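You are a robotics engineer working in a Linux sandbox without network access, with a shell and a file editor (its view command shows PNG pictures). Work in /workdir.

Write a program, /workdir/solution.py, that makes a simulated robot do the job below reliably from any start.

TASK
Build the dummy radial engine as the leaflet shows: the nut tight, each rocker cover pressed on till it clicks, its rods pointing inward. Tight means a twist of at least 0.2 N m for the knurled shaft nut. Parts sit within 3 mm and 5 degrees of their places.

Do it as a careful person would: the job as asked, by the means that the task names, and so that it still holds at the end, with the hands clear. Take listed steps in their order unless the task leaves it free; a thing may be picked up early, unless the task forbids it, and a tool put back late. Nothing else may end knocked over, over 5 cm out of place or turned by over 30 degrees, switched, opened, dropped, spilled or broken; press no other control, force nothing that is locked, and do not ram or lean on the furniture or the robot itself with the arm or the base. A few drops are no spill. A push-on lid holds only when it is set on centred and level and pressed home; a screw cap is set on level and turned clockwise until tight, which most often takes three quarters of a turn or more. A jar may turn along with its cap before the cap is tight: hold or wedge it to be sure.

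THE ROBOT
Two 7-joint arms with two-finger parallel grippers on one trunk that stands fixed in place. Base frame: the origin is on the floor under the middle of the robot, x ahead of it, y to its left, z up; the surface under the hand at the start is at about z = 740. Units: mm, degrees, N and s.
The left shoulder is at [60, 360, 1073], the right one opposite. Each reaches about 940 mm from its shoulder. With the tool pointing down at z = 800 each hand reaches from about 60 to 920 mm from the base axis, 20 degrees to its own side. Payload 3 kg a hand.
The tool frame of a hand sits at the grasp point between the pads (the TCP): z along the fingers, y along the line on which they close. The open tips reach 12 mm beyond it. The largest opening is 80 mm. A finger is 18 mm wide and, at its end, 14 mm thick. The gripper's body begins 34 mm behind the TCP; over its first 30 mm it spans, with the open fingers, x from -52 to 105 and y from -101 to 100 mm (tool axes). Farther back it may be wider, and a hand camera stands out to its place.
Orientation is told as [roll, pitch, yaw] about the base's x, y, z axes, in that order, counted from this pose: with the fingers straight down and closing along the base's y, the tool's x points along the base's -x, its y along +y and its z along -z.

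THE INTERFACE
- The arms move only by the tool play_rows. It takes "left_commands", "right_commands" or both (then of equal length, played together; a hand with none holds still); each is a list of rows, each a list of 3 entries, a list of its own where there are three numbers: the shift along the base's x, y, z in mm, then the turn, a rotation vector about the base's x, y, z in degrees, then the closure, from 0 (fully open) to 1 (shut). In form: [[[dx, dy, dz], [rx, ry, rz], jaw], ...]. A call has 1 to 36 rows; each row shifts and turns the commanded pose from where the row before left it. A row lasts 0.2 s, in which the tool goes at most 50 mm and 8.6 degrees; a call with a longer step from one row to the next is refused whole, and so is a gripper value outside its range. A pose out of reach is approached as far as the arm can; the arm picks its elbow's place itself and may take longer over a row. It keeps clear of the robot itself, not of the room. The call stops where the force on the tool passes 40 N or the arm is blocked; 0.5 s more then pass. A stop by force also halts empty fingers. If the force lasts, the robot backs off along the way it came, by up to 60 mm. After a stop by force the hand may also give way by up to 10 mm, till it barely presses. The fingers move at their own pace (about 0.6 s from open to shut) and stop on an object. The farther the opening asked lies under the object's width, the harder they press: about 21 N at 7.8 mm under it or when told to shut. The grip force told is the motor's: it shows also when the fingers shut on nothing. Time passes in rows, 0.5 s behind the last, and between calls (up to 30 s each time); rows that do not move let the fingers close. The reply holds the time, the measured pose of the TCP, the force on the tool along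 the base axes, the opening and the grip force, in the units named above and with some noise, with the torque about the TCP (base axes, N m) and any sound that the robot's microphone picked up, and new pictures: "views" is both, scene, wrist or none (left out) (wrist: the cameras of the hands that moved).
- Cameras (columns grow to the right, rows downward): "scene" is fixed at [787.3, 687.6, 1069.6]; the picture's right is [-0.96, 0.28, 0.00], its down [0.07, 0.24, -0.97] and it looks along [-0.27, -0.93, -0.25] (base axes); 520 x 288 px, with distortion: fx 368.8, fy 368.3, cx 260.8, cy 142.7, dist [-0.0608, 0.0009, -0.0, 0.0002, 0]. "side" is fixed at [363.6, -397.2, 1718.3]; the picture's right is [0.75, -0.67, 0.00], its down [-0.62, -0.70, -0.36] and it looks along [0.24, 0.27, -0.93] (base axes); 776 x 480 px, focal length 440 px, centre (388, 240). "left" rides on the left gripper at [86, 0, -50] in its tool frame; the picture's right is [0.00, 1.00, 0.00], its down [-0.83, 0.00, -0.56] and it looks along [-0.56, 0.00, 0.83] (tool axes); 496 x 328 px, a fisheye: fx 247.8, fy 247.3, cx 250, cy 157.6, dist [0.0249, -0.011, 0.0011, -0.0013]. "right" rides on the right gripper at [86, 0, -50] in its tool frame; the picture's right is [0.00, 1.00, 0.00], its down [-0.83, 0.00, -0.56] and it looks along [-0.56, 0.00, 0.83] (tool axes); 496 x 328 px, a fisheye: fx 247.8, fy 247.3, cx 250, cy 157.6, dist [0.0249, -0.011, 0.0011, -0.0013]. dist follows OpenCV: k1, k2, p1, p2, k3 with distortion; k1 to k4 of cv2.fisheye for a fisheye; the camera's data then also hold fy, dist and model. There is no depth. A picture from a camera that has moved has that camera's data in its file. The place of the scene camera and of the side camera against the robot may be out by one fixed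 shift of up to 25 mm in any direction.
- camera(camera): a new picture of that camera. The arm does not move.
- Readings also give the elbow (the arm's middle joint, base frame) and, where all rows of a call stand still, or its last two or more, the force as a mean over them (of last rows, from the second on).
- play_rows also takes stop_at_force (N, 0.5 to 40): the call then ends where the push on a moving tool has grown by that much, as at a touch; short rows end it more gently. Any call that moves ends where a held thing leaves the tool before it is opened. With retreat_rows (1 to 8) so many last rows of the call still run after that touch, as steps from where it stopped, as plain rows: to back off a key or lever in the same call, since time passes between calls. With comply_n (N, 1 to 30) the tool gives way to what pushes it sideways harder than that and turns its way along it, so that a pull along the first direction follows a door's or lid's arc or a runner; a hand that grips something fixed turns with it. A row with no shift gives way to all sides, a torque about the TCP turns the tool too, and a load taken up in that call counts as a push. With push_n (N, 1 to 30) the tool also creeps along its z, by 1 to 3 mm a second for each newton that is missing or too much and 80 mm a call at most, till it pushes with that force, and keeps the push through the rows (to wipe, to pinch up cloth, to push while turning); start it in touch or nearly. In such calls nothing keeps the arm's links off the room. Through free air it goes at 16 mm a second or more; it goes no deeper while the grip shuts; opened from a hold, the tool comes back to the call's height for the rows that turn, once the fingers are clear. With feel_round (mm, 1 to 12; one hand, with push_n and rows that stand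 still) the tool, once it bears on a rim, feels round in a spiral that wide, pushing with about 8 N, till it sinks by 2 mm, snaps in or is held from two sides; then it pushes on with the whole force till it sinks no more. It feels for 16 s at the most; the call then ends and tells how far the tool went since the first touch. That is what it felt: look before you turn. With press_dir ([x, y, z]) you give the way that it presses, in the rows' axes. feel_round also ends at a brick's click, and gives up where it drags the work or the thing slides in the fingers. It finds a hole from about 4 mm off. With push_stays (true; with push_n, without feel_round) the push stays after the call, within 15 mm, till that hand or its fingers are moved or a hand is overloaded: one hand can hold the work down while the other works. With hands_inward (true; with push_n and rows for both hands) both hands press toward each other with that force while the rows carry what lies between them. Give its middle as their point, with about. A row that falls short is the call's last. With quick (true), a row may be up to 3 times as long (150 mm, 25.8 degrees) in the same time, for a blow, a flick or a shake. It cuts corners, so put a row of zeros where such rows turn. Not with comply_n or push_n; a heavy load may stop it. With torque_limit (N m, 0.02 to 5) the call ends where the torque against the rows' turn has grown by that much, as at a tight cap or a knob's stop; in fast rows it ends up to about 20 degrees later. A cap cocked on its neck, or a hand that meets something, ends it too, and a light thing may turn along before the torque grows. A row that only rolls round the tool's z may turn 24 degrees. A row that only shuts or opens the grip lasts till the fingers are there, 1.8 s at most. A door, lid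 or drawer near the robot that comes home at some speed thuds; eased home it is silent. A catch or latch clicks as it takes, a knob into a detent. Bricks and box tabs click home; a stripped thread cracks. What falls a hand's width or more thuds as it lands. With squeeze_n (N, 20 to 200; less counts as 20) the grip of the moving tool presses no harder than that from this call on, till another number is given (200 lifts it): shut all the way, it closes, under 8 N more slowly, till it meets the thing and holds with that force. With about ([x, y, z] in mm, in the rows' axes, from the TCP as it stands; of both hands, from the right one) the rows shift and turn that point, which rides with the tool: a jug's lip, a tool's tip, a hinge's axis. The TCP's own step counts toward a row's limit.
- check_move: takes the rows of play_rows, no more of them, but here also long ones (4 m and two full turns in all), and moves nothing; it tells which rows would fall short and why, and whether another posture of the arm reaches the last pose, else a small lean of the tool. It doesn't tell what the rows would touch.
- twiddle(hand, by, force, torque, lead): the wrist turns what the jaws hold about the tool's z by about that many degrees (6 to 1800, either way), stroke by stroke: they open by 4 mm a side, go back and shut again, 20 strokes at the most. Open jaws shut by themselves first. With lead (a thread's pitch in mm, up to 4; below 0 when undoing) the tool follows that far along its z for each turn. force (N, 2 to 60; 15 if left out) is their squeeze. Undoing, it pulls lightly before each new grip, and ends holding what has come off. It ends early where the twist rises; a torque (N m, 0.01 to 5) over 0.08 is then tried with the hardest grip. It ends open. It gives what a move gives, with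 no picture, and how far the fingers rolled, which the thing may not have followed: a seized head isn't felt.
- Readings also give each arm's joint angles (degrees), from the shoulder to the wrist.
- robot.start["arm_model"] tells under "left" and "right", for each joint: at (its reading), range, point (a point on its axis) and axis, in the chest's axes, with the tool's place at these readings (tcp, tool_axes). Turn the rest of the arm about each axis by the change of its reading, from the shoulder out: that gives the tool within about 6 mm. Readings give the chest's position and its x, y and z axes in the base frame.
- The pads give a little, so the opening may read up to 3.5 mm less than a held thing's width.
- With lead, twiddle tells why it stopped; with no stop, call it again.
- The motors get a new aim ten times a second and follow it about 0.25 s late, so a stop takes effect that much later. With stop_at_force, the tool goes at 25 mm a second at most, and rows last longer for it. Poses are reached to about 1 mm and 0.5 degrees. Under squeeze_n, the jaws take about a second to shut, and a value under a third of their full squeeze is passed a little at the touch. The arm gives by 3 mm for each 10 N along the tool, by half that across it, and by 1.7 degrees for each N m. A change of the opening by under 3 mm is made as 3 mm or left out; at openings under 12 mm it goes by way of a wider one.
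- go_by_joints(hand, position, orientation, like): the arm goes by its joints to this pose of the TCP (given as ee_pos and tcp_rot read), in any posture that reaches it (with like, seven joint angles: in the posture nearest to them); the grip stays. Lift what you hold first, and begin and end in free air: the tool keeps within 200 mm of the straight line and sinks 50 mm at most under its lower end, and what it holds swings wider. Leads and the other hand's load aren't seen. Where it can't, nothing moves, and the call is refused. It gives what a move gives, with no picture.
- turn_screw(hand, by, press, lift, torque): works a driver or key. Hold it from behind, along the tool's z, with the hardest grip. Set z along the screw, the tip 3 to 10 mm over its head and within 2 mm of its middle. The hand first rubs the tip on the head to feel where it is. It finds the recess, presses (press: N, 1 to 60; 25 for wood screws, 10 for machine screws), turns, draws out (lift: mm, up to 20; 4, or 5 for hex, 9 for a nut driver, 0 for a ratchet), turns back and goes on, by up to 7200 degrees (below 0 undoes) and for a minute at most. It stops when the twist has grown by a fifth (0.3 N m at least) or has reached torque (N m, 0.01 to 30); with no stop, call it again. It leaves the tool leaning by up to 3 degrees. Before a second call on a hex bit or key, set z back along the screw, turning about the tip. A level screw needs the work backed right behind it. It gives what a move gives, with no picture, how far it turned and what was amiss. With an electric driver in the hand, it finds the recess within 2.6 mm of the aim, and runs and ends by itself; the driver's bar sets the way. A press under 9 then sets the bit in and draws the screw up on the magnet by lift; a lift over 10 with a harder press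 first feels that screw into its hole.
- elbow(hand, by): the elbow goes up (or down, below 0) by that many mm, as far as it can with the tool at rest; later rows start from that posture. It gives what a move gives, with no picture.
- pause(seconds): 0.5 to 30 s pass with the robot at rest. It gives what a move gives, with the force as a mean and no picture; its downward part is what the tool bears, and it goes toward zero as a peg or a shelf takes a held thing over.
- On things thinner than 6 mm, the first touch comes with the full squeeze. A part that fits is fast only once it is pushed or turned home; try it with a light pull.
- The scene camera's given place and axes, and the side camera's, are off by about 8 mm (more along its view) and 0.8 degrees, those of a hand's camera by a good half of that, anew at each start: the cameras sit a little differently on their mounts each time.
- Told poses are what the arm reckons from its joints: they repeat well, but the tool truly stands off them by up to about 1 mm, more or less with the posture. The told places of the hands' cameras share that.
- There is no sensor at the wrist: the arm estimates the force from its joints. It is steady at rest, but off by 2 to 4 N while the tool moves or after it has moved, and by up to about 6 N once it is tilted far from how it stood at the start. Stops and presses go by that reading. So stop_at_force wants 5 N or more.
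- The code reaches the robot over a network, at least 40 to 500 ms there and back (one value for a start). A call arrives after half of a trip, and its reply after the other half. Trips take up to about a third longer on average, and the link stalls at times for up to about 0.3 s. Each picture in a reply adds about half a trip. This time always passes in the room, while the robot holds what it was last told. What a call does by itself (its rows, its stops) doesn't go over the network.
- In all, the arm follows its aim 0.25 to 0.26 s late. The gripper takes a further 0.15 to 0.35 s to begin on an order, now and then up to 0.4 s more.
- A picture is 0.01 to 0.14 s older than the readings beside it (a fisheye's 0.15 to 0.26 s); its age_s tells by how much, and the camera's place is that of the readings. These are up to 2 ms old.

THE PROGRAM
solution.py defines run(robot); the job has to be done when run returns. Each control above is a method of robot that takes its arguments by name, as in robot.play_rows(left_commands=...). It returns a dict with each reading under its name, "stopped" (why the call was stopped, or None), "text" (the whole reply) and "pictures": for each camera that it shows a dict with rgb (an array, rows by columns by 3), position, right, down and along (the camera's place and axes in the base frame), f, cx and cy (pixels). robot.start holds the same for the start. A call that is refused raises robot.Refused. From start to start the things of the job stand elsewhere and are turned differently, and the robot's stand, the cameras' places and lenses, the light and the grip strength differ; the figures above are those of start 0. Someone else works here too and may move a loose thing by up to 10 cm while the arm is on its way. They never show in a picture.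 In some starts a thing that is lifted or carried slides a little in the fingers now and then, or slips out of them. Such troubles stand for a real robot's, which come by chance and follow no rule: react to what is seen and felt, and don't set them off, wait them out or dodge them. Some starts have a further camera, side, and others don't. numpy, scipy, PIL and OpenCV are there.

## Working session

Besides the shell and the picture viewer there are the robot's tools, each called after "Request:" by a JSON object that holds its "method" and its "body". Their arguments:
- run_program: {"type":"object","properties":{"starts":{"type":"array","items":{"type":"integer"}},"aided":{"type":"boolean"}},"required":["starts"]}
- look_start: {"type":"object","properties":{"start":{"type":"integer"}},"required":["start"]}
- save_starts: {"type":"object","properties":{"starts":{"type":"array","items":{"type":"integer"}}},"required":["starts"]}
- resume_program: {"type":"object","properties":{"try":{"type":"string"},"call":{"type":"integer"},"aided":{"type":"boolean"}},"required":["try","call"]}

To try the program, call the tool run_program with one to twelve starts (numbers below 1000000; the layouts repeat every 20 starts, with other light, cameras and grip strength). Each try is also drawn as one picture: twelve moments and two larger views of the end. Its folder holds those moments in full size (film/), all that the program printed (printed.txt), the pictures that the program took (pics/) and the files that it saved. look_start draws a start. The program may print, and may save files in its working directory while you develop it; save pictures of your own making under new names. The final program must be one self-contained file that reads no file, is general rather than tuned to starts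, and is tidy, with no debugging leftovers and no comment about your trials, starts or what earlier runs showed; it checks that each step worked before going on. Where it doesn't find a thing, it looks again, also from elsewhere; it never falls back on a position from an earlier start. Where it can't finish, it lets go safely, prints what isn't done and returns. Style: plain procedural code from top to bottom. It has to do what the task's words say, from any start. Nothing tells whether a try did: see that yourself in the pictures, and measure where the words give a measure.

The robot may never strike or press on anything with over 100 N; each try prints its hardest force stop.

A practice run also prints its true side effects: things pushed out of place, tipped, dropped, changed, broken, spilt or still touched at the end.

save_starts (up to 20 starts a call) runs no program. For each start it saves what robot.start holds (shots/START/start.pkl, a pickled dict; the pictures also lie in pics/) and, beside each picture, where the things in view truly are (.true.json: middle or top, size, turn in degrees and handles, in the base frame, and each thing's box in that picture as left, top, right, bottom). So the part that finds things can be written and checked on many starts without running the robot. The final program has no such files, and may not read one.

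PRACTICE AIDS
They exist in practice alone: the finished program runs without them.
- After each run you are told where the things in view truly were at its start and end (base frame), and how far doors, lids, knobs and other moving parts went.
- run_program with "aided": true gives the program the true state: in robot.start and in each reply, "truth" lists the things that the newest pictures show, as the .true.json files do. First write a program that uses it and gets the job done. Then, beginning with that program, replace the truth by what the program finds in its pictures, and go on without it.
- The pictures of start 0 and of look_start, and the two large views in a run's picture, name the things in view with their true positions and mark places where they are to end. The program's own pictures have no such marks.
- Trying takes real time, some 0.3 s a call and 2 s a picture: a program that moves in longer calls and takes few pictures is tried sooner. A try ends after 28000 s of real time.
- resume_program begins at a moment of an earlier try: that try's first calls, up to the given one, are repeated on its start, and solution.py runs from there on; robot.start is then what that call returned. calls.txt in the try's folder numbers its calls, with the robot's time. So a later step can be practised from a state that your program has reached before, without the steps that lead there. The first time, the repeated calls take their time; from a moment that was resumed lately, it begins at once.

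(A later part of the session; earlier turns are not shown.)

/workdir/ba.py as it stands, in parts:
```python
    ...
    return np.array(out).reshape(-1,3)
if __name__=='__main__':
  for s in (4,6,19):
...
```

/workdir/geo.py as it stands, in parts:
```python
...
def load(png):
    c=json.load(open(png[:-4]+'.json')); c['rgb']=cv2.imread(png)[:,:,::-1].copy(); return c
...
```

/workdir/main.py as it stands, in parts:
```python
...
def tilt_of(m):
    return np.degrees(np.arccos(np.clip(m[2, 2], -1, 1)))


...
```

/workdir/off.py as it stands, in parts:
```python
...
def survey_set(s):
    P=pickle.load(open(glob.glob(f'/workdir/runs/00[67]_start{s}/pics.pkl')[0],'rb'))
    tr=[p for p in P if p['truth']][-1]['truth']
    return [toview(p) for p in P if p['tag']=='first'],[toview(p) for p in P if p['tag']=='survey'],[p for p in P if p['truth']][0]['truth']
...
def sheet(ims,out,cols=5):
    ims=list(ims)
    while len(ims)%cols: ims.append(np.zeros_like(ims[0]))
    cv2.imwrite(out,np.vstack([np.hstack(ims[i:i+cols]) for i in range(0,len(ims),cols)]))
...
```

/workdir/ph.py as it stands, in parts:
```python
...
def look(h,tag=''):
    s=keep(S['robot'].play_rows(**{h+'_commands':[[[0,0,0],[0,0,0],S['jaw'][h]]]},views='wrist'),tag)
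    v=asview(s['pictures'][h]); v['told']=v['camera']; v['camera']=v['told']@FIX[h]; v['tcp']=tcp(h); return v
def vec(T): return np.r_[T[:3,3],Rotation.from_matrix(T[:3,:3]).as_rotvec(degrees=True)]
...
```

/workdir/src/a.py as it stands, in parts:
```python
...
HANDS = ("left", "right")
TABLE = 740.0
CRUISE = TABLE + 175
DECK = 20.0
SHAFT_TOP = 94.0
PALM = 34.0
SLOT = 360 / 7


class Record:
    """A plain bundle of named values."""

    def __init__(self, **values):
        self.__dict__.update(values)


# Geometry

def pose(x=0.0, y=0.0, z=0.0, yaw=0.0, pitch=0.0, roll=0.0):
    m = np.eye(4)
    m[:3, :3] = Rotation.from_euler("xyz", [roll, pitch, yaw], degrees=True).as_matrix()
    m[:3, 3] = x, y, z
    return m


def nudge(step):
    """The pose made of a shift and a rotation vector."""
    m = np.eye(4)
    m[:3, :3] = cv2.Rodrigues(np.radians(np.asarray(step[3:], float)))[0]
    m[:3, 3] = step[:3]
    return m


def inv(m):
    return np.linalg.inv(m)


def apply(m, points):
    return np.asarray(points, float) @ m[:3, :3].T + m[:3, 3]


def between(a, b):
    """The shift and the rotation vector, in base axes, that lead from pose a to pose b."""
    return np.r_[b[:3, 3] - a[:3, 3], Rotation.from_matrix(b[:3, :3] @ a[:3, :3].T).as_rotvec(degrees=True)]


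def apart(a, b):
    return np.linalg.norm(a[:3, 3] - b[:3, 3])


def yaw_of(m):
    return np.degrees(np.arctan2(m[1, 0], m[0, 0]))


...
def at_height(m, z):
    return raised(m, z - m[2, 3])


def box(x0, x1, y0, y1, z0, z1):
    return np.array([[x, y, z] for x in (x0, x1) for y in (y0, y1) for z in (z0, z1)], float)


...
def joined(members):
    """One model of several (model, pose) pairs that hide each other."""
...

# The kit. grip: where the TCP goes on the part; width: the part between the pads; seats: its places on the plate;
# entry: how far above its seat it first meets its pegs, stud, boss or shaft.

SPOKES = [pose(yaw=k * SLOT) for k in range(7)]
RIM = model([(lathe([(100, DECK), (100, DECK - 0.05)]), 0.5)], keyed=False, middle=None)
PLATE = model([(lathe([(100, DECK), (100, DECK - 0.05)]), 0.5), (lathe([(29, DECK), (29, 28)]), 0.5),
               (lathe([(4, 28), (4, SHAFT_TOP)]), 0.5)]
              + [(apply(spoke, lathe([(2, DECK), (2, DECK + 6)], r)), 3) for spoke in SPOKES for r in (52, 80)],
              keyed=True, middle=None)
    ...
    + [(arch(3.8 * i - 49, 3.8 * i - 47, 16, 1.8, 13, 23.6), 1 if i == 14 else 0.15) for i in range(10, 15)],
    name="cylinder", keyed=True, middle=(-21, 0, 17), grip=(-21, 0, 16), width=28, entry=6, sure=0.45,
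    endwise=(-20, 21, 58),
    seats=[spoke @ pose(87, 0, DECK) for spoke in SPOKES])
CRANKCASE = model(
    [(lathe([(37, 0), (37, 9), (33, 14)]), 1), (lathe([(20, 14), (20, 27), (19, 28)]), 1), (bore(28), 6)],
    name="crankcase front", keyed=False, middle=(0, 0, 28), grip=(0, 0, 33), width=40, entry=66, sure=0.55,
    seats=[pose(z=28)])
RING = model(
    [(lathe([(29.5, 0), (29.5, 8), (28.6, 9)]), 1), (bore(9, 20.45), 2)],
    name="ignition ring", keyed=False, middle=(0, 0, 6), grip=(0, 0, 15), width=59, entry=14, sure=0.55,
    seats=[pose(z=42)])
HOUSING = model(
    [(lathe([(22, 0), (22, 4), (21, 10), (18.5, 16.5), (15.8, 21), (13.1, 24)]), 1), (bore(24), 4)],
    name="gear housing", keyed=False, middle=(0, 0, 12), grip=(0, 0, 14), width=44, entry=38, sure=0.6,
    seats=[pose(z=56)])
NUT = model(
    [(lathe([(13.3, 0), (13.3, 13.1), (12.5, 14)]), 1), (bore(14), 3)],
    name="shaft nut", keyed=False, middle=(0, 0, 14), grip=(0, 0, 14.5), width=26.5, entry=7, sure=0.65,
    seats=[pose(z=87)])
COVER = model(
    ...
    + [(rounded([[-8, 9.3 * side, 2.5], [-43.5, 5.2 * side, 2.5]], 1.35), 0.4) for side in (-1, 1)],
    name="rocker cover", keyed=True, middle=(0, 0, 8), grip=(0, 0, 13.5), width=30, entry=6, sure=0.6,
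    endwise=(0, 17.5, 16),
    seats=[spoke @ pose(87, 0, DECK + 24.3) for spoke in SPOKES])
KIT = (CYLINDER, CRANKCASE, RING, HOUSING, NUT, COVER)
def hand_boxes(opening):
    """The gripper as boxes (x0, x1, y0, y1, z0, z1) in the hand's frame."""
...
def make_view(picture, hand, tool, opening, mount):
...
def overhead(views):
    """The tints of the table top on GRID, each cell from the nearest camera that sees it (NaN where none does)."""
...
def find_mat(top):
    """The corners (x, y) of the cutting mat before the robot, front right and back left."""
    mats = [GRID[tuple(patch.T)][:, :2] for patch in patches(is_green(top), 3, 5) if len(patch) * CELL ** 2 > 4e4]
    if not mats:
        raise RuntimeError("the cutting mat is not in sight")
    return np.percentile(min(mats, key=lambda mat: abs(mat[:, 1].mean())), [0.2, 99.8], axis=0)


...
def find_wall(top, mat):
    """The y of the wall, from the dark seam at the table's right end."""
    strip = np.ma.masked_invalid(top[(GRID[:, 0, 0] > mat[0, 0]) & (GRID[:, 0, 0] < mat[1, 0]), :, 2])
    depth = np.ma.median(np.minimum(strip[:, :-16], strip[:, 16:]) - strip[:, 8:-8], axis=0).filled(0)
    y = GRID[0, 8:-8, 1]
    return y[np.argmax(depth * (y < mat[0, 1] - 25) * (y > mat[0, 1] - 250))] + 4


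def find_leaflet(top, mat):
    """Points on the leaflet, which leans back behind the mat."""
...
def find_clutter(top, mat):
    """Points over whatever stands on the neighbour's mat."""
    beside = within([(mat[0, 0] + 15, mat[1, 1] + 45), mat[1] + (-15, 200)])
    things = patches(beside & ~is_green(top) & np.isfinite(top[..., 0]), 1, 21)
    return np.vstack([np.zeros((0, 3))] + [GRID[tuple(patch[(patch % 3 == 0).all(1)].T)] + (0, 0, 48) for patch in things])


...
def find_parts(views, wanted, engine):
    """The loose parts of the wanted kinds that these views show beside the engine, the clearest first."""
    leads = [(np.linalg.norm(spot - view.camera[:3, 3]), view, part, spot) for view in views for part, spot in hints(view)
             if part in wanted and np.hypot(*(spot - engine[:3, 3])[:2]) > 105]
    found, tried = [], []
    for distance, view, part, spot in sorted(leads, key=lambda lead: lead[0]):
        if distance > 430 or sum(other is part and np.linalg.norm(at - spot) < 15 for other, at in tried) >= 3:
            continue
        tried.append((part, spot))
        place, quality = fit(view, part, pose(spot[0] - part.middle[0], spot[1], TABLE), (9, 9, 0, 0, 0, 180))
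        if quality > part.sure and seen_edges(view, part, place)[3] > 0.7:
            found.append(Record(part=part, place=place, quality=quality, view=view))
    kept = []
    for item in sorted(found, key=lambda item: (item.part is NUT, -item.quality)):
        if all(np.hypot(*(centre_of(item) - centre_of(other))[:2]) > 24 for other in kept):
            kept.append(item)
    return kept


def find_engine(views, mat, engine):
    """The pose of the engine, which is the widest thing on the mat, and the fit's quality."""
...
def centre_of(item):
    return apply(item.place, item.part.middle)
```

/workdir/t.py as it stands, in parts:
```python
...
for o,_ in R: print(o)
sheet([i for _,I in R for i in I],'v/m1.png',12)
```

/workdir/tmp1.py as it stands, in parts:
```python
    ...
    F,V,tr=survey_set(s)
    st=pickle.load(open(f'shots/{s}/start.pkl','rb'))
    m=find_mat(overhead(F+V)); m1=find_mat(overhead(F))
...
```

```bash
cd /workdir && python3 - <<'E'
import re
s=open('src/a.py').read()
s=s.replace('''SLOT = 360 / 7

''','''SLOT = 360 / 7
SPARE_OPENING = 14.0
STIFFNESS = 2.1

''')
s=s.replace('''        self.__dict__.update(values)

''','''        self.__dict__.update(values)


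class Mishap(Exception):
    """A step did not go as planned; the bench has to be looked over again."""

''',1)
old=s[s.index('# The kit. grip'):s.index('SPOKES =')]
s=s.replace(old,'''def hold(x, low, width, yaw=0.0, pitch=0.0, back=0.0, cost=0.0):
    """A way to take a part: the pads over its point x, the fingertips at the height low, width between them."""
    lean = np.radians(abs(pitch))
    grasp = pose(x, 0, low + 6 * np.cos(lean) + 9 * np.sin(lean), yaw) @ pose(-back, pitch=pitch) @ pose(z=6)
    return Record(grasp=grasp, width=width, opening=min(width + SPARE_OPENING, 80), cost=cost + abs(pitch) / 5 + back)


def keyed_holds(x, low, width):
    return [hold(x, low + rise, width, yaw, pitch, cost=rise + (yaw == 0))
            for yaw, pitch, rise in ((180, 0, 0), (180, 0, 3), (180, 12, 0), (0, 15, 0), (0, 15, 3), (0, 32, -2))]


def leaning_holds(x, low, width, yaws):
    return [hold(x, low, width, yaw, pitch, back, cost=3)
            for yaw in yaws for pitch, back in ((0, 0), (-10, 0), (-20, 0), (-20, 3), (-20, 6))]


def round_holds(low, width):
    return dict(keyed=False, holds=[hold(0, low, width)], other_holds=leaning_holds(0, low, width, [0]))


# The kit. seats: a part's places on the plate; entry: how far above its seat it meets its pegs, stud, boss or shaft;
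# holds: the ways to carry it to its seat; other_holds: further ways to fetch it out of a tight place;
# sure: the least quality of a fit that counts as seeing it.

''')
s=s.replace('''    name="cylinder", keyed=True, middle=(-21, 0, 17), grip=(-21, 0, 16), width=28, entry=6, sure=0.45,
    endwise=(-20, 21, 58),
    seats=[spoke @ pose(87, 0, DECK) for spoke in SPOKES])''','''    name="cylinder", middle=(-21, 0, 17), entry=6, sure=0.45, seats=[spoke @ pose(87, 0, DECK) for spoke in SPOKES],
    keyed=True, holds=keyed_holds(-21, 4, 28),
    other_holds=leaning_holds(-21, 4, 28, (0, 180)) + leaning_holds(-20, 9, 58, (90, 270)))''')
s=s.replace('''    name="crankcase front", keyed=False, middle=(0, 0, 28), grip=(0, 0, 33), width=40, entry=66, sure=0.55,
    seats=[pose(z=28)])''','''    name="crankcase front", middle=(0, 0, 28), entry=66, sure=0.55, seats=[pose(z=28)], **round_holds(21, 40))''')
s=s.replace('''    name="ignition ring", keyed=False, middle=(0, 0, 6), grip=(0, 0, 15), width=59, entry=14, sure=0.55,
    seats=[pose(z=42)])''','''    name="ignition ring", middle=(0, 0, 6), entry=14, sure=0.55, seats=[pose(z=42)], **round_holds(3, 59))''')
s=s.replace('''    name="gear housing", keyed=False, middle=(0, 0, 12), grip=(0, 0, 14), width=44, entry=38, sure=0.6,
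    seats=[pose(z=56)])''','''    name="gear housing", middle=(0, 0, 12), entry=38, sure=0.6, seats=[pose(z=56)], **round_holds(2, 44))''')
s=s.replace('''    name="shaft nut", keyed=False, middle=(0, 0, 14), grip=(0, 0, 14.5), width=26.5, entry=7, sure=0.65,
    seats=[pose(z=87)])''','''    name="shaft nut", middle=(0, 0, 14), entry=7, sure=0.65, seats=[pose(z=87)], **round_holds(2.5, 26.5))''')
s=s.replace('''    name="rocker cover", keyed=True, middle=(0, 0, 8), grip=(0, 0, 13.5), width=30, entry=6, sure=0.6,
    endwise=(0, 17.5, 16),
    seats=[spoke @ pose(87, 0, DECK + 24.3) for spoke in SPOKES])''','''    name="rocker cover", middle=(0, 0, 8), entry=4, sure=0.6, seats=[spoke @ pose(87, 0, DECK + 24.3) for spoke in SPOKES],
    keyed=True, holds=keyed_holds(0, 2, 30),
    other_holds=leaning_holds(0, 2, 30, (0, 180)) + leaning_holds(0, 5.5, 34, range(0, 360, 15)))''')
s=s.replace('''        if all(np.hypot(*(centre_of(item) - centre_of(other))[:2]) > 24 for other in kept):
            kept.append(item)''','''        if (all(np.hypot(*(centre_of(item) - centre_of(other))[:2]) > 24 for other in kept)
                and sum(other.part is item.part for other in kept) < wanted.count(item.part)):
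            kept.append(item)''')
s=s.replace('"""The loose parts of the wanted kinds that these views show beside the engine, the clearest first."""','"""Those of the wanted parts that these views show lying beside the engine."""')
open('src/a.py','w').write(s)
E
cat > src/b.py <<'E'
# Moving an arm

def make_arm(robot, hand):
    joints = robot.start["arm_model"][hand]
    chest = pose(*robot.start["chest position"])
    tool = pose(*joints["tcp"])
    tool[:3, :3] = np.transpose(joints["tool_axes"]) * [-1, 1, -1]
    arm = Record(robot=robot, hand=hand, side=1 if hand == "left" else -1, rest=np.array(joints["at"]),
                 pivots=apply(chest, joints["point"]), axes=np.array(joints["axis"]), rest_tool=chest @ tool,
                 limits=np.transpose(joints["range"]), mount=np.eye(4), jaw=0.0, clicks=0, load=None, parked=False)
    take_readings(arm, robot.start)
    arm.aim = arm.tool
    return arm


def take_readings(arm, reply):
    roll, pitch, yaw = reply[arm.hand + "_tcp_rot"]
    arm.tool = pose(*reply[arm.hand + "_ee_pos"], yaw, pitch, roll)
    arm.angles = np.array(reply[arm.hand + "_joint angles"])
    arm.opening, arm.grip_force = reply[arm.hand + "_opening"], reply[arm.hand + "_grasp_force"]
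    arm.clicks += "snap" in reply["text"]
    arm.stopped, arm.picture = reply["stopped"], (reply.get("pictures") or {}).get(arm.hand)
    if arm.stopped:
        arm.aim = arm.tool


def forward(arm, angles):
    """The hand's pose at these joint angles, and a point on each joint's axis with that axis."""
    chain, pivots, axes = np.eye(4), [], []
    for pivot, axis, turn in zip(arm.pivots, arm.axes, angles - arm.rest):
        pivots.append(apply(chain, pivot))
        axes.append(chain[:3, :3] @ axis)
        joint = nudge([0, 0, 0, *axis * turn])
        joint[:3, 3] = pivot - joint[:3, :3] @ pivot
        chain = chain @ joint
    return chain @ arm.rest_tool, np.array(pivots), np.array(axes)


def solve(arm, goal, swing):
    """The joint angles for this pose with the third joint at swing, or None."""
    reach = goal[:2, 3] - arm.pivots[0, :2]
    heading = -arm.side * np.degrees(np.arctan2(reach[1], reach[0]))
    angles = np.array([heading - swing, 20, swing, 125, 0, 35, (heading + arm.side * yaw_of(goal) + 225) % 360 - 225])
    free = [0, 1, 3, 4, 5, 6]
    for _ in range(12):
        tool, pivots, axes = forward(arm, angles)
        error = between(tool, goal)
        if np.abs(error).max() < 0.5:
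            return angles
        rates = np.hstack([np.radians(np.cross(axes, tool[:3, 3] - pivots)), axes])[free].T
        step = np.linalg.lstsq(rates, error, rcond=None)[0]
        angles[free] += step * min(1, 35 / np.abs(step).max())
    return None


def comfortable(job, arm, angles):
    """Whether this posture keeps off the joints' limits, and its elbow and wrist off the wall."""
    if angles is None or angles[3] < 40 or (angles < arm.limits[0] + 10).any() or (angles > arm.limits[1] - 10).any():
        return False
    _, pivots, axes = forward(arm, angles)
    elbow_reach = 111 * abs(axes[3, 1]) + 60 * np.sqrt(1 - min(axes[3, 1] ** 2, 1))
    return pivots[3, 1] - elbow_reach > job.wall + 10 and pivots[5, 1] - 60 > job.wall + 10


def staging(job, goal):
    """The pose above goal at which the hand may turn any way without meeting anything."""
    x, y, z = goal[:3, 3]
    if z < CRUISE:
        x = min(x, job.leaflet_foot - 20)
    return pose(x, max(y, job.wall + 140), max(z, CRUISE)) @ pose(*-goal[:3, 3]) @ goal


def posture(job, arm, goal):
    """Joint angles at the staging pose from which the arm gets to goal, or None."""
    if np.hypot(*(goal[:2, 3] - arm.pivots[0, :2])) > 850:
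        return None
    for swing in (0, 25, -25, 50, -50):
        angles = solve(arm, goal, swing)
        if angles is None:
            return None
        staged = solve(arm, staging(job, goal), swing) if comfortable(job, arm, angles) else None
        if comfortable(job, arm, staged) and abs(staged[6] - angles[6]) < 90:
            return staged
    return None


def rows_through(arm, goals, pace, turn_pace=8.0):
    rows = []
    for goal in goals:
        step = between(arm.aim, goal)
        count = int(max(np.linalg.norm(step[:3]) / pace, np.linalg.norm(step[3:]) / turn_pace)) + 1
        rows += [[(step[:3] / count).tolist(), (step[3:] / count).tolist(), arm.jaw]] * count
        arm.aim = goal
    return rows


def play(arm, rows, views="none", **options):
    take_readings(arm, arm.robot.play_rows(**{arm.hand + "_commands": rows}, views=views, **options))
    if arm.load and arm.opening < arm.load.opening - 8:
        part, arm.load = arm.load.part, None
        raise Mishap(f"the {part.name} slipped out of the fingers")


def still(arm, count):
    return [[[0, 0, 0], [0, 0, 0], arm.jaw]] * count


def move(arm, *goals, pace=35.0, settle=0, **options):
    """Goes through these poses in straight lines at pace mm a row; tells whether it got there without a stop."""
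    arm.parked = False
    play(arm, rows_through(arm, goals, pace) + still(arm, settle), **options)
    return not arm.stopped


def set_opening(arm, opening, **options):
    arm.jaw = 1 - opening / 80
    play(arm, still(arm, 2), **options)


def look(arm, goal):
    """Goes to goal and takes a picture at rest."""
    if not move(arm, goal, settle=3, views="wrist"):
        raise Mishap(f"the {arm.hand} arm was stopped on its way")
    if apart(arm.tool, goal) > 2:
        arm.aim = arm.tool
    return make_view(arm.picture, arm.hand, arm.tool, arm.opening, arm.mount)


def rise(job, arm):
    """Takes the hand straight up and then away from the wall and the leaflet."""
    if arm.aim[2, 3] < CRUISE - 1:
        stage = staging(job, arm.aim)
        if not move(arm, at_height(arm.aim, max(CRUISE - 40, arm.aim[2, 3])), stage):
            raise Mishap(f"the {arm.hand} arm was stopped on its way up")


def swing_to(job, arm, goal):
    """Takes the hand by its joints to the staging pose of goal."""
    angles, stage = posture(job, arm, goal), staging(job, goal)
    if angles is None:
        raise Mishap(f"the {arm.hand} arm does not reach a place")
    rise(job, arm)
    try:
        reply = arm.robot.go_by_joints(hand=arm.hand, position=stage[:3, 3].tolist(), like=angles.tolist(),
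                                       orientation=Rotation.from_matrix(stage[:3, :3]).as_euler("xyz", True).tolist())
    except arm.robot.Refused as refusal:
        raise Mishap(f"the {arm.hand} arm found no way: {refusal}") from None
    arm.aim, arm.parked = stage, False
    take_readings(arm, reply)
    if arm.stopped:
        play(arm, still(arm, 1))
        raise Mishap(f"the {arm.hand} arm was stopped on its way")


def park(job, arm):
    if not arm.parked:
        swing_to(job, arm, pose(330, arm.side * 340, TABLE + 400))
        arm.parked = True


def travel(job, arm, goal):
    """Clears the other arm out of the way and brings this one above goal."""
    for other in job.arms:
        if other is not arm:
            park(job, other)
    swing_to(job, arm, goal)
E
cat > src/c.py <<'E'
# Choosing how to take a part

def obstacles(job, besides=None):
    """Points on everything that stands on the bench."""
    return np.vstack([job.fixtures, apply(job.plate, job.engine.cloud)]
                     + [apply(item.place, item.part.cloud) for item in job.loose if item is not besides])


def clearance(job, points, tool, opening):
    """The least gap between the hand and these points, the wall and the table."""
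    boxes = hand_boxes(opening)
    near = apply(inv(tool), points[np.abs(points[:, :2] - tool[:2, 3]).max(1) < 170])[:, None]
    gaps = np.linalg.norm(np.maximum(np.maximum(boxes[:, ::2] - near, near - boxes[:, 1::2]), 0), axis=-1)
    corners = apply(tool, np.array([box(*bounds) for bounds in boxes]))
    return min(gaps.min(initial=50), corners[..., 1].min() - job.wall, corners[2:, :, 2].min() - TABLE)


def effort(job, arm, points, tool, way):
    """How awkward it is for this arm to stand at tool with its fingers open; infinite where it can't."""
    room = clearance(job, points, tool, way.opening)
    if room < 3.5 or posture(job, arm, tool) is None:
        return np.inf
    return way.cost + max(12 - room, 0) + np.hypot(*(tool[:2, 3] - arm.pivots[0, :2])) / 150


def turned(part, place):
    """The poses that mean the same for this part."""
    return [place] if part.keyed else [place @ pose(yaw=yaw) for yaw in range(0, 360, 15)]


def release_pose(part, tool):
    """Over the shaft the palm stays above it, and the part slides the rest of the way by itself."""
    return tool if part.keyed else at_height(tool, max(tool[2, 3], TABLE + SHAFT_TOP + 4 - PALM))


def cheapest(options):
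    """The first entry of the (cost, ...) tuples with the least finite cost, or None."""
    return min((option for option in options if option[0] < np.inf), key=lambda option: option[0], default=None)


def ways_to_seat(job, part, seat):
    """(cost, arm, hold, the part's pose on the plate) for each way to bring a part to this seat."""
    points = obstacles(job)
    ways = [cheapest((effort(job, arm, points, release_pose(part, job.plate @ at @ way.grasp), way), arm, way, at)
                     for at in turned(part, seat)) for arm in job.arms for way in part.holds]
    return [way for way in ways if way]


def way_to_take(job, arm, item, way):
    """(cost, the item's pose as the hand takes it), or None."""
    points = obstacles(job, item)
    return cheapest((effort(job, arm, points, place @ way.grasp, way), place) for place in turned(item.part, item.place))


def plan_mounting(job, part, seats):
    """The best way to bring a loose part straight to one of these seats, the most awkward seat first; or None."""
    takes = {}
    for ways in sorted((ways_to_seat(job, part, seat) for seat in seats), key=lambda ways: -min([99] + [w[0] for w in ways])):
        plans = []
        for cost, arm, way, at in ways:
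            for item in job.loose:
                if item.part is part:
                    if (arm, item, way) not in takes:
                        takes[arm, item, way] = way_to_take(job, arm, item, way)
                    take = takes[arm, item, way]
                    if take:
                        plans.append((cost + take[0] + 2 * arm.parked + 5 * item.failures,
                                      Record(arm=arm, item=item, way=way, start=take[1], seat=at)))
        if plans:
            return cheapest(plans)[1]
    return None


def plan_fetching(job, part):
    """The best way to take a loose part in any hold, so as to lay it down at a better place; or None."""
    takes = [(way_to_take(job, arm, item, way), arm, item, way) for item in job.loose if item.part is part
             for arm in job.arms for way in part.other_holds]
    best = cheapest((take[0] + 5 * item.failures, Record(arm=arm, item=item, way=way, start=take[1]))
                    for take, arm, item, way in takes if take)
    return best and best[1]


def free_place(job, arm, part, way, seats):
    """Where on the mat this arm can lay the part down, best so that it can then go to one of the seats."""
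    points = obstacles(job)
    onward = [option for seat in seats for option in ways_to_seat(job, part, seat)]
    spots = np.stack(np.meshgrid(*(np.arange(low + 50, high - 49, 25) for low, high in job.mat.T)), -1).reshape(-1, 2)
    room = np.array([np.linalg.norm(points[:, :2] - spot, axis=1).min() for spot in spots])
    merit = np.minimum(room, 110) - 0.1 * np.linalg.norm(spots - (450, 0), axis=1)
    fallback = None
    for spot in spots[np.argsort(-merit)][:25]:
        for yaw in range(0, 360, 45):
            item = Record(part=part, place=pose(*spot, TABLE, yaw) @ pose(-part.middle[0]))
            lie = apply(item.place, part.cloud[::5])[:, None, :2]
            near = points[np.linalg.norm(points[:, :2] - spot, axis=1) < 70, :2]
            if (np.linalg.norm(lie - near, axis=-1).min(initial=99) > 12 and spot[1] > job.wall + 150
                    and effort(job, arm, points, item.place @ way.grasp, way) < np.inf):
                if any(way_to_take(job, next_arm, item, next_way) for _, next_arm, next_way, _ in onward):
                    return item.place
                fallback = item.place if fallback is None else fallback
    if fallback is None:
        raise RuntimeError(f"there is no room to lay the {part.name} down")
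    return fallback
E
cat > tplan.py <<'E'
from off import *
from multiprocessing import Pool
class R: pass
def mkjob(s):
    F,V,tr=survey_set(s); r=R(); r.start=pickle.load(open(f'shots/{s}/start.pkl','rb'))
    top=overhead(F+V); mat=find_mat(top); L=find_leaflet(top,mat)
    E,q=find_engine(V,mat,PLATE)
    K=find_parts(V,[p for p in KIT for _ in p.seats],E)
    for i in K: i.failures=0; i.view=None
    C=find_clutter(top,mat)
    for i in K: C=C[np.linalg.norm(C[:,:2]-centre_of(i)[:2],axis=1)>60]
    return dict(mat=mat,wall=find_wall(top,mat),L=L,C=C,E=E,K=[(KIT.index(i.part),i.place) for i in K],start={k:v for k,v in r.start.items() if k!='pictures'})
def one(s):
    d=D[s]; r=R(); r.start=d['start']; t=time.time()
    job=Record(arms=[make_arm(r,h) for h in HANDS],mat=d['mat'],wall=d['wall'],fixtures=np.vstack([d['L'],d['C']]),leaflet_foot=d['L'][:,0].min(),plate=d['E'],engine=PLATE,loose=[Record(part=KIT[k],place=p,failures=0) for k,p in d['K']])
    mounted=[(PLATE,np.eye(4))]; out=f'{s} n{len(job.loose)} '; worst=99; prev={}
    def leg(arm,goal):
        nonlocal worst
        for a in job.arms:
            if a is not arm and not a.parked: leg2(a,pose(330,a.side*340,TABLE+400)); a.parked=True
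        leg2(arm,goal); arm.parked=False
    def leg2(arm,goal):
        nonlocal worst
        q=posture(job,arm,goal); pts=obstacles(job)
        for x in np.linspace(arm.angles,q,15):
            T=forward(arm,x)[0]; c=min(clearance(job,pts,T,60),T[2,3]-45-TABLE-94+50); worst=min(worst,c)
        arm.angles=q
    for part in KIT:
        seats=list(part.seats); out+=' '+part.name[:3]+':'
        for n in range(20):
            if not seats: break
            p=plan_mounting(job,part,seats)
            if p:
                leg(p.arm,p.start@p.way.grasp); job.loose.remove(p.item); leg(p.arm,job.plate@p.seat@p.way.grasp)
                seats=[x for x in seats if apart(x,p.seat)>1]; mounted.append((part,p.seat)); job.engine=joined(mounted)
                out+=p.arm.hand[0]+str(part.holds.index(p.way))
            else:
                p=plan_fetching(job,part)
                if not p: out+='STUCK'; break
                leg(p.arm,p.start@p.way.grasp); job.loose.remove(p.item); p.item.place=free_place(job,p.arm,part,p.way,seats); leg(p.arm,p.item.place@p.way.grasp); job.loose.append(p.item)
                out+=f'[{p.arm.hand[0]}{part.other_holds.index(p.way)} {p.start[1,3]-job.wall:.0f}]'
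    return out+f' t{time.time()-t:.0f} path{worst:.0f}'
if __name__=='__main__':
    if not os.path.exists('jobs.pkl'):
        with Pool(2) as p: pickle.dump(p.map(mkjob,range(20)),open('jobs.pkl','wb'))
    D=pickle.load(open('jobs.pkl','rb'))
    with Pool(2) as p:
        for o in p.imap(one,range(20)): print(o,flush=True)
E
export OMP_NUM_THREADS=1 OPENBLAS_NUM_THREADS=1; time python3 tplan.py
```

```text
0 n18  cyl:r0r0r0r0r0r0r0 cra:[l1 702]l0 ign:r0 gea:l0 sha:r0 roc:r0r0r2r3r5[r100 87]r0[r25 263]r0 t14 path50
1 n18  cyl:l0l0l0l0l0l0l1 cra:l0 ign:r0 gea:l0 sha:l0 roc:r0r0r0r3r3r2[r51 328]r0 t11 path36
2 n18  cyl:r0r0r0r0r0r1r1 cra:l0 ign:r0 gea:l0 sha:r0 roc:r0r0r0r0r0[r90 105]r0[r32 309]r0 t13 path31
3 n18  cyl:r0r0r0r0r0r0r1 cra:r0 ign:r0 gea:l0 sha:r0 roc:r0r0r0r0l0[r35 314]r0[r117 50]r0 t12 path49
4 n18  cyl:l0l0l0l0l0l1l1 cra:l0 ign:r0 gea:l0 sha:r0 roc:r0l0r0r0r3r4[r46 308]r0 t11 path31
5 n18  cyl:l0l0l0l0l0l0l1 cra:l0 ign:r0 gea:l0 sha:r0 roc:r0r0l0l0l2r3STUCK t10 path38
6 n18  cyl:l0l0l0l0l0l0l1 cra:l0 ign:r0 gea:l0 sha:r0 roc:r0r0r0r0l0r5[r95 97]r0 t11 path35
7 n18  cyl:l0l0l0l0l0l1[l16 593]l0 cra:l0 ign:l0 gea:l0 sha:[l1 202]l0 roc:r0r0l0r0r3r3[r41 302]r0 t15 path37
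8 n18  cyl:r0l0r0r0r0r0r1 cra:l0 ign:l0 gea:l0 sha:[r2 45]r0 roc:r0r0r0r0r2[r35 301]r0[r41 310]r0 t14 path50
9 n18  cyl:r0r0r0r0r0r0[r10 601]r0 cra:r0 ign:r0 gea:r0 sha:r0 roc:r0r0l0r0r5[r35 327]r0[r112 49]r0 t13 path31
10 n18  cyl:r0r0r0r0r0r1l1 cra:l0 ign:r0 gea:l0 sha:r0 roc:r0r0r2r2[r30 207]r0r0[r35 320]r0 t14 path50
11 n18  cyl:l0l0r0r0r0r1r1 cra:r0 ign:r0 gea:r0 sha:r0 roc:l0r0r0r3l0[r35 310]r0STUCK t12 path34
12 n18  cyl:r0r0r0r0r0r1r0 cra:r0 ign:r0 gea:r0 sha:r0 roc:r0r0l0l2r3r3r2 t10 path34
13 n18  cyl:r0r0r0r0r0r0r1 cra:l0 ign:r0 gea:r0 sha:r0 roc:r0l0l0l2r5[r30 273]r0[r36 308]r0 t14 path32
14 n18  cyl:l0l0r0r0r0r1r1 cra:r0 ign:r0 gea:r0 sha:r0 roc:l0r0l0r0r3[r35 303]r0STUCK t12 path50
15 n18  cyl:l0l0l0r0r1[l15 727]r0r0 cra:r0 ign:r0 gea:r0 sha:r0 roc:r0r0l0l0r0l2[r36 318]r0 t12 path49
16 n18  cyl:l0l0r0l0l5r1[l16 604]l0 cra:l0 ign:r0 gea:r0 sha:r0 roc:r2r2r3r5r3[r46 313]r0STUCK t12 path36
17 n18  cyl:l0l0l0l0r0r1r1 cra:r0 ign:r0 gea:l0 sha:r0 roc:r0r0l0l2[r20 307]r0[r37 308]r0STUCK t15 path50
18 n18  cyl:l0l0l0l0l1r0[l15 593]l0 cra:l0 ign:r0 gea:l0 sha:r0 roc:r0r0r2l0r5[r90 102]r0[r30 288]r0 t14 path50
19 n18  cyl:r0r0r0r0r0r0r1 cra:r0 ign:r0 gea:l0 sha:r0 roc:r0r0r0l0r3[r20 325]r0[r32 306]r0 t15 path29
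real	3m21.224s
user	5m58.133s
sys	0m15.163s
```

```bash
cd /workdir && cat > tmp1.py <<'E'
from tplan import *
D=pickle.load(open('jobs.pkl','rb'))
ims=[]
for s in range(20):
    d=D[s]; im=np.full((330,520,3),255,np.uint8)
    P=lambda p:(int((420-p[1])/2),int((900-p[0])/2))
    cv2.rectangle(im,P(d['mat'][0]),P(d['mat'][1]),(0,160,0)); cv2.line(im,P((900,d['wall'])),P((200,d['wall'])),(0,0,0),2)
    for p in d['L'][::34]: cv2.circle(im,P(p),1,(255,0,0))
    for p in d['L'][d['L'][:,2]==740]: cv2.circle(im,P(p),1,(255,0,0))
    for p in d['C']: cv2.circle(im,P(p),0,(0,120,255))
    for sp in CYLINDER.seats:
        for p in apply(d['E']@sp,CYLINDER.cloud[::3]): cv2.circle(im,P(p),0,(190,190,190))
    for k,pl in d['K']:
        for p in apply(pl,KIT[k].cloud): cv2.circle(im,P(p),0,[(90,90,90),(150,100,100),(0,200,200),(255,0,0),(0,0,0),(0,0,255)][k])
    cv2.putText(im,str(s),(5,20),0,0.7,(0,0,0),2); ims.append(im)
sheet([ims[s] for s in (5,11,14,16,17,0,2,10,13)],'v/m1.png',3)
E
python3 tmp1.py
```

```text
(no output)
```

View /workdir/v/m1.png

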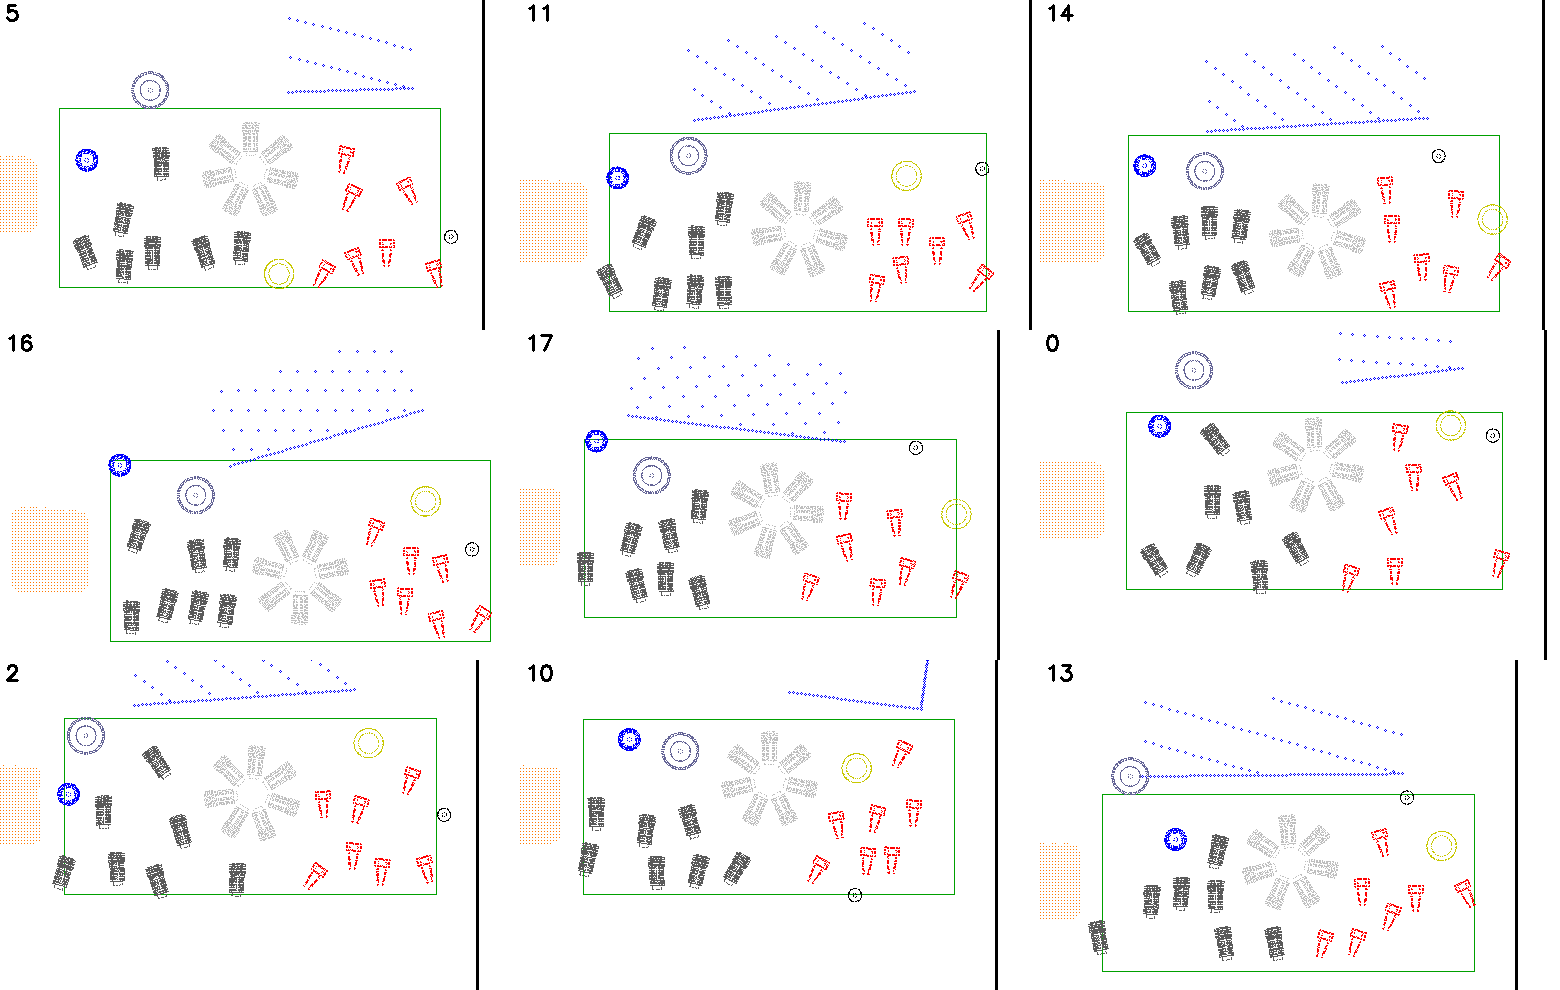

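```bash
cd /workdir && cat > tmp1.py <<'E'
from tplan import *
D=pickle.load(open('jobs.pkl','rb'))
for s in (5,11,14,16,17):
    d=D[s]; r=R(); r.start=d['start']
    job=Record(arms=[make_arm(r,h) for h in HANDS],mat=d['mat'],wall=d['wall'],fixtures=np.vstack([d['L'],d['C']]),leaflet_foot=d['L'][:,0].min(),plate=d['E'],engine=PLATE,loose=[])
    pl=min((p for k,p in d['K'] if k==5),key=lambda p:p[1,3]); arm=job.arms[1]
    print(s,pl[:3,3],round(yaw_of(pl)),'wall',job.wall)
    for w in COVER.other_holds:
        T=pl@w.grasp; c=clearance(job,obstacles(job),T,w.opening)
        if c>3.5 and abs(tilt_of(T))<5:
            print('  yaw %.0f c %.0f'%(yaw_of(T),c),end=' ')
            for sw in (0,-25,25):
                q=solve(arm,T,sw)
                if q is None: print('None',end=' '); continue
                _,p,a=forward(arm,q); print(q.round().astype(int).tolist(),'el %.0f %.2f wr %.0f'%(p[3,1]-job.wall,a[3,1],p[5,1]-job.wall),end=' | ')
            print()
E
python3 tmp1.py | cut -c1-250
```

```text
5 [ 369.03 -447.14  740.  ] 16 wall -546.0
  yaw -119 c 20 [-16, 17, 0, 166, 0, -3, 104] el 140 0.96 wr 123 | None None 
  yaw -104 c 28 [-16, 17, 0, 166, 0, -3, 89] el 140 0.96 wr 123 | None None 
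  yaw -89 c 28 [-16, 17, 0, 166, 0, -3, 74] el 140 0.96 wr 123 | None None 
  yaw -74 c 28 [-16, 17, 0, 166, 0, -3, 59] el 140 0.96 wr 123 | None None 
  yaw -59 c 18 [-16, 17, 0, 166, 0, -3, 44] el 140 0.96 wr 123 | None None 
11 [ 355.92 -511.52  740.  ] -38 wall -600.0
  yaw -113 c 18 [-27, 17, 0, 164, 0, -2, 86] el 162 0.89 wr 129 | [14, 22, -25, 157, 71, 10, 33] el 251 0.97 wr 175 | [-68, 22, 25, 157, -71, 10, 139] el 80 0.70 wr 50 | 
  yaw -98 c 28 [-27, 17, 0, 164, 0, -2, 71] el 162 0.89 wr 129 | [14, 22, -25, 157, 71, 10, 18] el 251 0.97 wr 175 | [-68, 22, 25, 157, -71, 10, 124] el 80 0.70 wr 50 | 
  yaw -83 c 28 [-27, 17, 0, 164, 0, -2, 56] el 162 0.89 wr 129 | [14, 22, -25, 157, 71, 10, 3] el 251 0.97 wr 175 | [-68, 22, 25, 157, -71, 10, 109] el 80 0.70 wr 50 | 
  yaw -68 c 20 [-27, 17, 0, 164, 0, -2, 41] el 162 0.89 wr 129 | [14, 22, -25, 157, 71, 10, -12] el 251 0.97 wr 175 | [-68, 22, 25, 157, -71, 10, 94] el 80 0.70 wr 50 | 
14 [ 378.3  -505.67  740.  ] -37 wall -586.0
  yaw -112 c 12 [-25, 18, 0, 161, 0, 0, 87] el 153 0.91 wr 117 | [15, 23, -25, 155, 66, 10, 38] el 241 0.98 wr 165 | [-64, 23, 25, 155, -66, 10, 136] el 70 0.75 wr 44 | 
  yaw -97 c 25 [-25, 18, 0, 161, 0, 0, 72] el 153 0.91 wr 117 | [15, 23, -25, 155, 66, 10, 23] el 241 0.98 wr 165 | [-64, 23, 25, 155, -66, 10, 121] el 70 0.75 wr 44 | 
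  yaw -82 c 24 [-25, 18, 0, 161, 0, 0, 57] el 153 0.91 wr 117 | [15, 23, -25, 155, 66, 10, 8] el 241 0.98 wr 165 | [-64, 23, 25, 155, -66, 10, 106] el 70 0.75 wr 44 | 
  yaw -67 c 10 [-25, 18, 0, 161, 0, 0, 42] el 153 0.91 wr 117 | [15, 23, -25, 155, 66, 10, -7] el 241 0.98 wr 165 | [-64, 23, 25, 155, -66, 10, 91] el 70 0.75 wr 44 | 
16 [ 335.53 -547.69  740.  ] -32 wall -648.0
  yaw 133 c 6 [-34, 17, 0, 164, -1, -1, -167] el 191 0.83 wr 149 | [7, 22, -25, 157, 71, 10, -221] el 275 0.95 wr 188 | [-75, 22, 25, 157, -71, 10, -114] el 117 0.61 wr 72 | 
  yaw -122 c 18 [-34, 17, 0, 164, -1, -1, 88] el 191 0.83 wr 149 | [7, 22, -25, 157, 71, 10, 34] el 275 0.95 wr 188 | [-75, 22, 25, 157, -71, 10, 141] el 117 0.61 wr 72 | 
  yaw -107 c 28 [-34, 17, 0, 164, -1, -1, 73] el 191 0.83 wr 149 | [7, 22, -25, 157, 71, 10, 19] el 275 0.95 wr 188 | [-75, 22, 25, 157, -71, 10, 126] el 117 0.61 wr 72 | 
  yaw -92 c 28 [-34, 17, 0, 164, -1, -1, 58] el 191 0.83 wr 149 | [7, 22, -25, 157, 71, 10, 4] el 275 0.95 wr 188 | [-75, 22, 25, 157, -71, 10, 111] el 117 0.61 wr 72 | 
  yaw -77 c 28 [-34, 17, 0, 164, -1, -1, 43] el 191 0.83 wr 149 | [7, 22, -25, 157, 71, 10, -11] el 275 0.95 wr 188 | [-75, 22, 25, 157, -71, 10, 96] el 117 0.61 wr 72 | 
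  yaw -62 c 23 [-34, 17, 0, 164, -1, -1, 28] el 191 0.83 wr 149 | [7, 22, -25, 157, 71, 10, -26] el 275 0.95 wr 188 | [-75, 22, 25, 157, -71, 10, 81] el 117 0.61 wr 72 | 
  yaw -47 c 6 [-34, 17, 0, 164, -1, -1, 13] el 191 0.83 wr 149 | [7, 22, -25, 157, 71, 10, -41] el 275 0.95 wr 188 | [-75, 22, 25, 157, -71, 10, 66] el 117 0.61 wr 72 | 
17 [ 406.48 -461.71  740.  ] -19 wall -536.0
  yaw -109 c 10 [-16, 19, 0, 160, 0, 2, 93] el 126 0.96 wr 99 | [22, 23, -25, 154, 62, 11, 47] el 216 0.99 wr 152 | [-55, 23, 25, 154, -62, 11, 139] el 39 0.84 wr 30 | 
  yaw -94 c 21 [-16, 19, 0, 160, 0, 2, 78] el 126 0.96 wr 99 | [22, 23, -25, 154, 62, 11, 32] el 216 0.99 wr 152 | [-55, 23, 25, 154, -62, 11, 124] el 39 0.84 wr 30 | 
  yaw -79 c 16 [-16, 19, 0, 160, 0, 2, 63] el 126 0.96 wr 99 | [22, 23, -25, 154, 62, 11, 17] el 216 0.99 wr 152 | [-55, 23, 25, 154, -62, 11, 109] el 39 0.84 wr 30 | 
```

```bash
cd /workdir && python3 - <<'E'
s=open('src/a.py').read()
s=s.replace('''    return [hold(x, low, width, yaw, pitch, back, cost=3)
''','''    return [hold(x, low, width, yaw, pitch, back, cost=abs((yaw + 45) % 90 - 45) / 2)
''')
s=s.replace('''keyed=True, holds=keyed_holds(0, 2, 30),
    other_holds=leaning_holds(0, 2, 30, (0, 180)) + leaning_holds(0, 5.5, 34, range(0, 360, 15)))''','''keyed=True, holds=keyed_holds(0, 2, 30) + [hold(0, 5.5, 16, yaw, cost=6) for yaw in (90, 270)],
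    other_holds=leaning_holds(0, 2, 30, (0, 180)) + leaning_holds(0, 5.5, 34, range(0, 360, 15)))''')
open('src/a.py','w').write(s)
s=open('src/b.py').read()
s=s.replace('''    if angles is None or angles[3] < 40 or (angles < arm.limits[0] + 10).any() or (angles > arm.limits[1] - 10).any():
        return False''','''    if angles is None or (np.minimum(angles - arm.limits[0], arm.limits[1] - angles) < [10, 10, 10, 5, 10, 10, 10]).any():
        return False
    if angles[3] < 40:
        return False''')
s=s.replace("x = min(x, job.leaflet_foot - 20)","x = min(max(x, 420), job.leaflet_foot - 20)")
open('src/b.py','w').write(s)
s=open('src/c.py').read()
s=s.replace('''def effort(job, arm, points, tool, way):''','''def effort(job, arm, points, tool, way, least_room=3.5):''')
s=s.replace("if room < 3.5 or","if room < least_room or")
s=s.replace("release_pose(part, job.plate @ at @ way.grasp), way), arm, way, at)","release_pose(part, job.plate @ at @ way.grasp), way, 1.5), arm, way, at)")
open('src/c.py','w').write(s)
E
export OMP_NUM_THREADS=1 OPENBLAS_NUM_THREADS=1; time python3 tplan.py
```

```text
0 n18  cyl:r0r0r0r0r0r0r0 cra:[l1 702]l0 ign:r0 gea:l0 sha:r0 roc:r0r0r2r3r5[r100 87]r0[r40 263]r0 t14 path50
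1 n18  cyl:l0l0l0l0l0l0l1 cra:l0 ign:r0 gea:l0 sha:l0 roc:r0r0r0r0r3r2[r36 328]r0 t11 path36
2 n18  cyl:r0r0r0r0r0r1r1 cra:l0 ign:r0 gea:l0 sha:r0 roc:r0r0r0r0r0[r100 105]r0[r42 309]r0 t13 path31
3 n18  cyl:r0r0r0r0r0r0r1 cra:r0 ign:r0 gea:l0 sha:r0 roc:r0r0r0r0l0[r41 314]r0[r117 50]r0 t12 path49
4 n18  cyl:l0l0l0l0l0l1l1 cra:l0 ign:r0 gea:l0 sha:r0 roc:r0l0r0r3r3r4[r41 308]r0 t11 path31
5 n18  cyl:l0l0l0l0l0l0l1 cra:l0 ign:r0 gea:l0 sha:r0 roc:r0r0r0r0r0r3[r100 99]r0 t10 path38
6 n18  cyl:l0l0l0l0l0l0l1 cra:l0 ign:r0 gea:l0 sha:r0 roc:r0r0r0r0r0r5[r100 97]r0 t10 path35
7 n18  cyl:l0l0l0l0l0l1[l16 593]l0 cra:l0 ign:r0 gea:r0 sha:r0 roc:r0r0r0r0r3r3[r41 302]r0 t12 path37
8 n18  cyl:r0l0r0r0r0r0r1 cra:l0 ign:l0 gea:l0 sha:[r2 45]r0 roc:r0r0r0r0r2[r41 301]r0[r41 310]r0 t15 path50
9 n18  cyl:l0l0l0l0l0l0[r10 601]r0 cra:r0 ign:r0 gea:r0 sha:r0 roc:r0r0r0r0r5[r41 327]r0[r112 49]r0 t13 path31
10 n18  cyl:r0r0r0r0r0r1l1 cra:l0 ign:r0 gea:l0 sha:r0 roc:r0r0r2r2[r40 207]r0r0[r42 320]r0 t15 path50
11 n18  cyl:l0l0l0l0l0r1r1 cra:r0 ign:r0 gea:r0 sha:r0 roc:l0r0r0r3l0[r40 310]r0[r105 88]r0 t13 path34
12 n18  cyl:r0r0r0r0r0r1r0 cra:r0 ign:r0 gea:r0 sha:r0 roc:r0r0r0r0r2r3r2 t10 path34
13 n18  cyl:r0r0r0r0r0r0r1 cra:l0 ign:r0 gea:r0 sha:r0 roc:r0r0r0r2r5[r40 273]r0[r42 308]r0 t15 path32
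14 n18  cyl:l0l0l0l0l0l1l1 cra:l0 ign:r0 gea:r0 sha:r0 roc:l0r0r0r0r3[r41 303]r0[r105 80]r0 t13 path35
15 n18  cyl:l0l0l0l0l1[l15 727]r0r0 cra:r0 ign:r0 gea:r0 sha:r0 roc:r0r0l0r0r0l2[r41 318]r0 t12 path45
16 n18  cyl:l0l0l0l0l1r1[l16 604]l0 cra:l0 ign:r0 gea:r0 sha:r0 roc:r3r0r0r3r0[r100 100]r0[r41 313]r0 t15 path36
17 n18  cyl:l0l0l0l0r0r1r1 cra:r0 ign:r0 gea:l0 sha:r0 roc:r0r0r0r2[r40 308]r0[r42 307]r0[r105 74]r0 t16 path49
18 n18  cyl:l0l0l0l0l1r0[l15 593]l0 cra:l0 ign:r0 gea:l0 sha:r0 roc:r0r0r2r0r5[r100 102]r0[r40 288]r0 t14 path50
19 n18  cyl:r0r0r0r0r0r0r1 cra:r0 ign:r0 gea:l0 sha:r0 roc:r0r0r0r0r0[r40 325]r0[r42 306]r0 t14 path33
real	2m12.323s
user	4m0.610s
sys	0m16.188s
```

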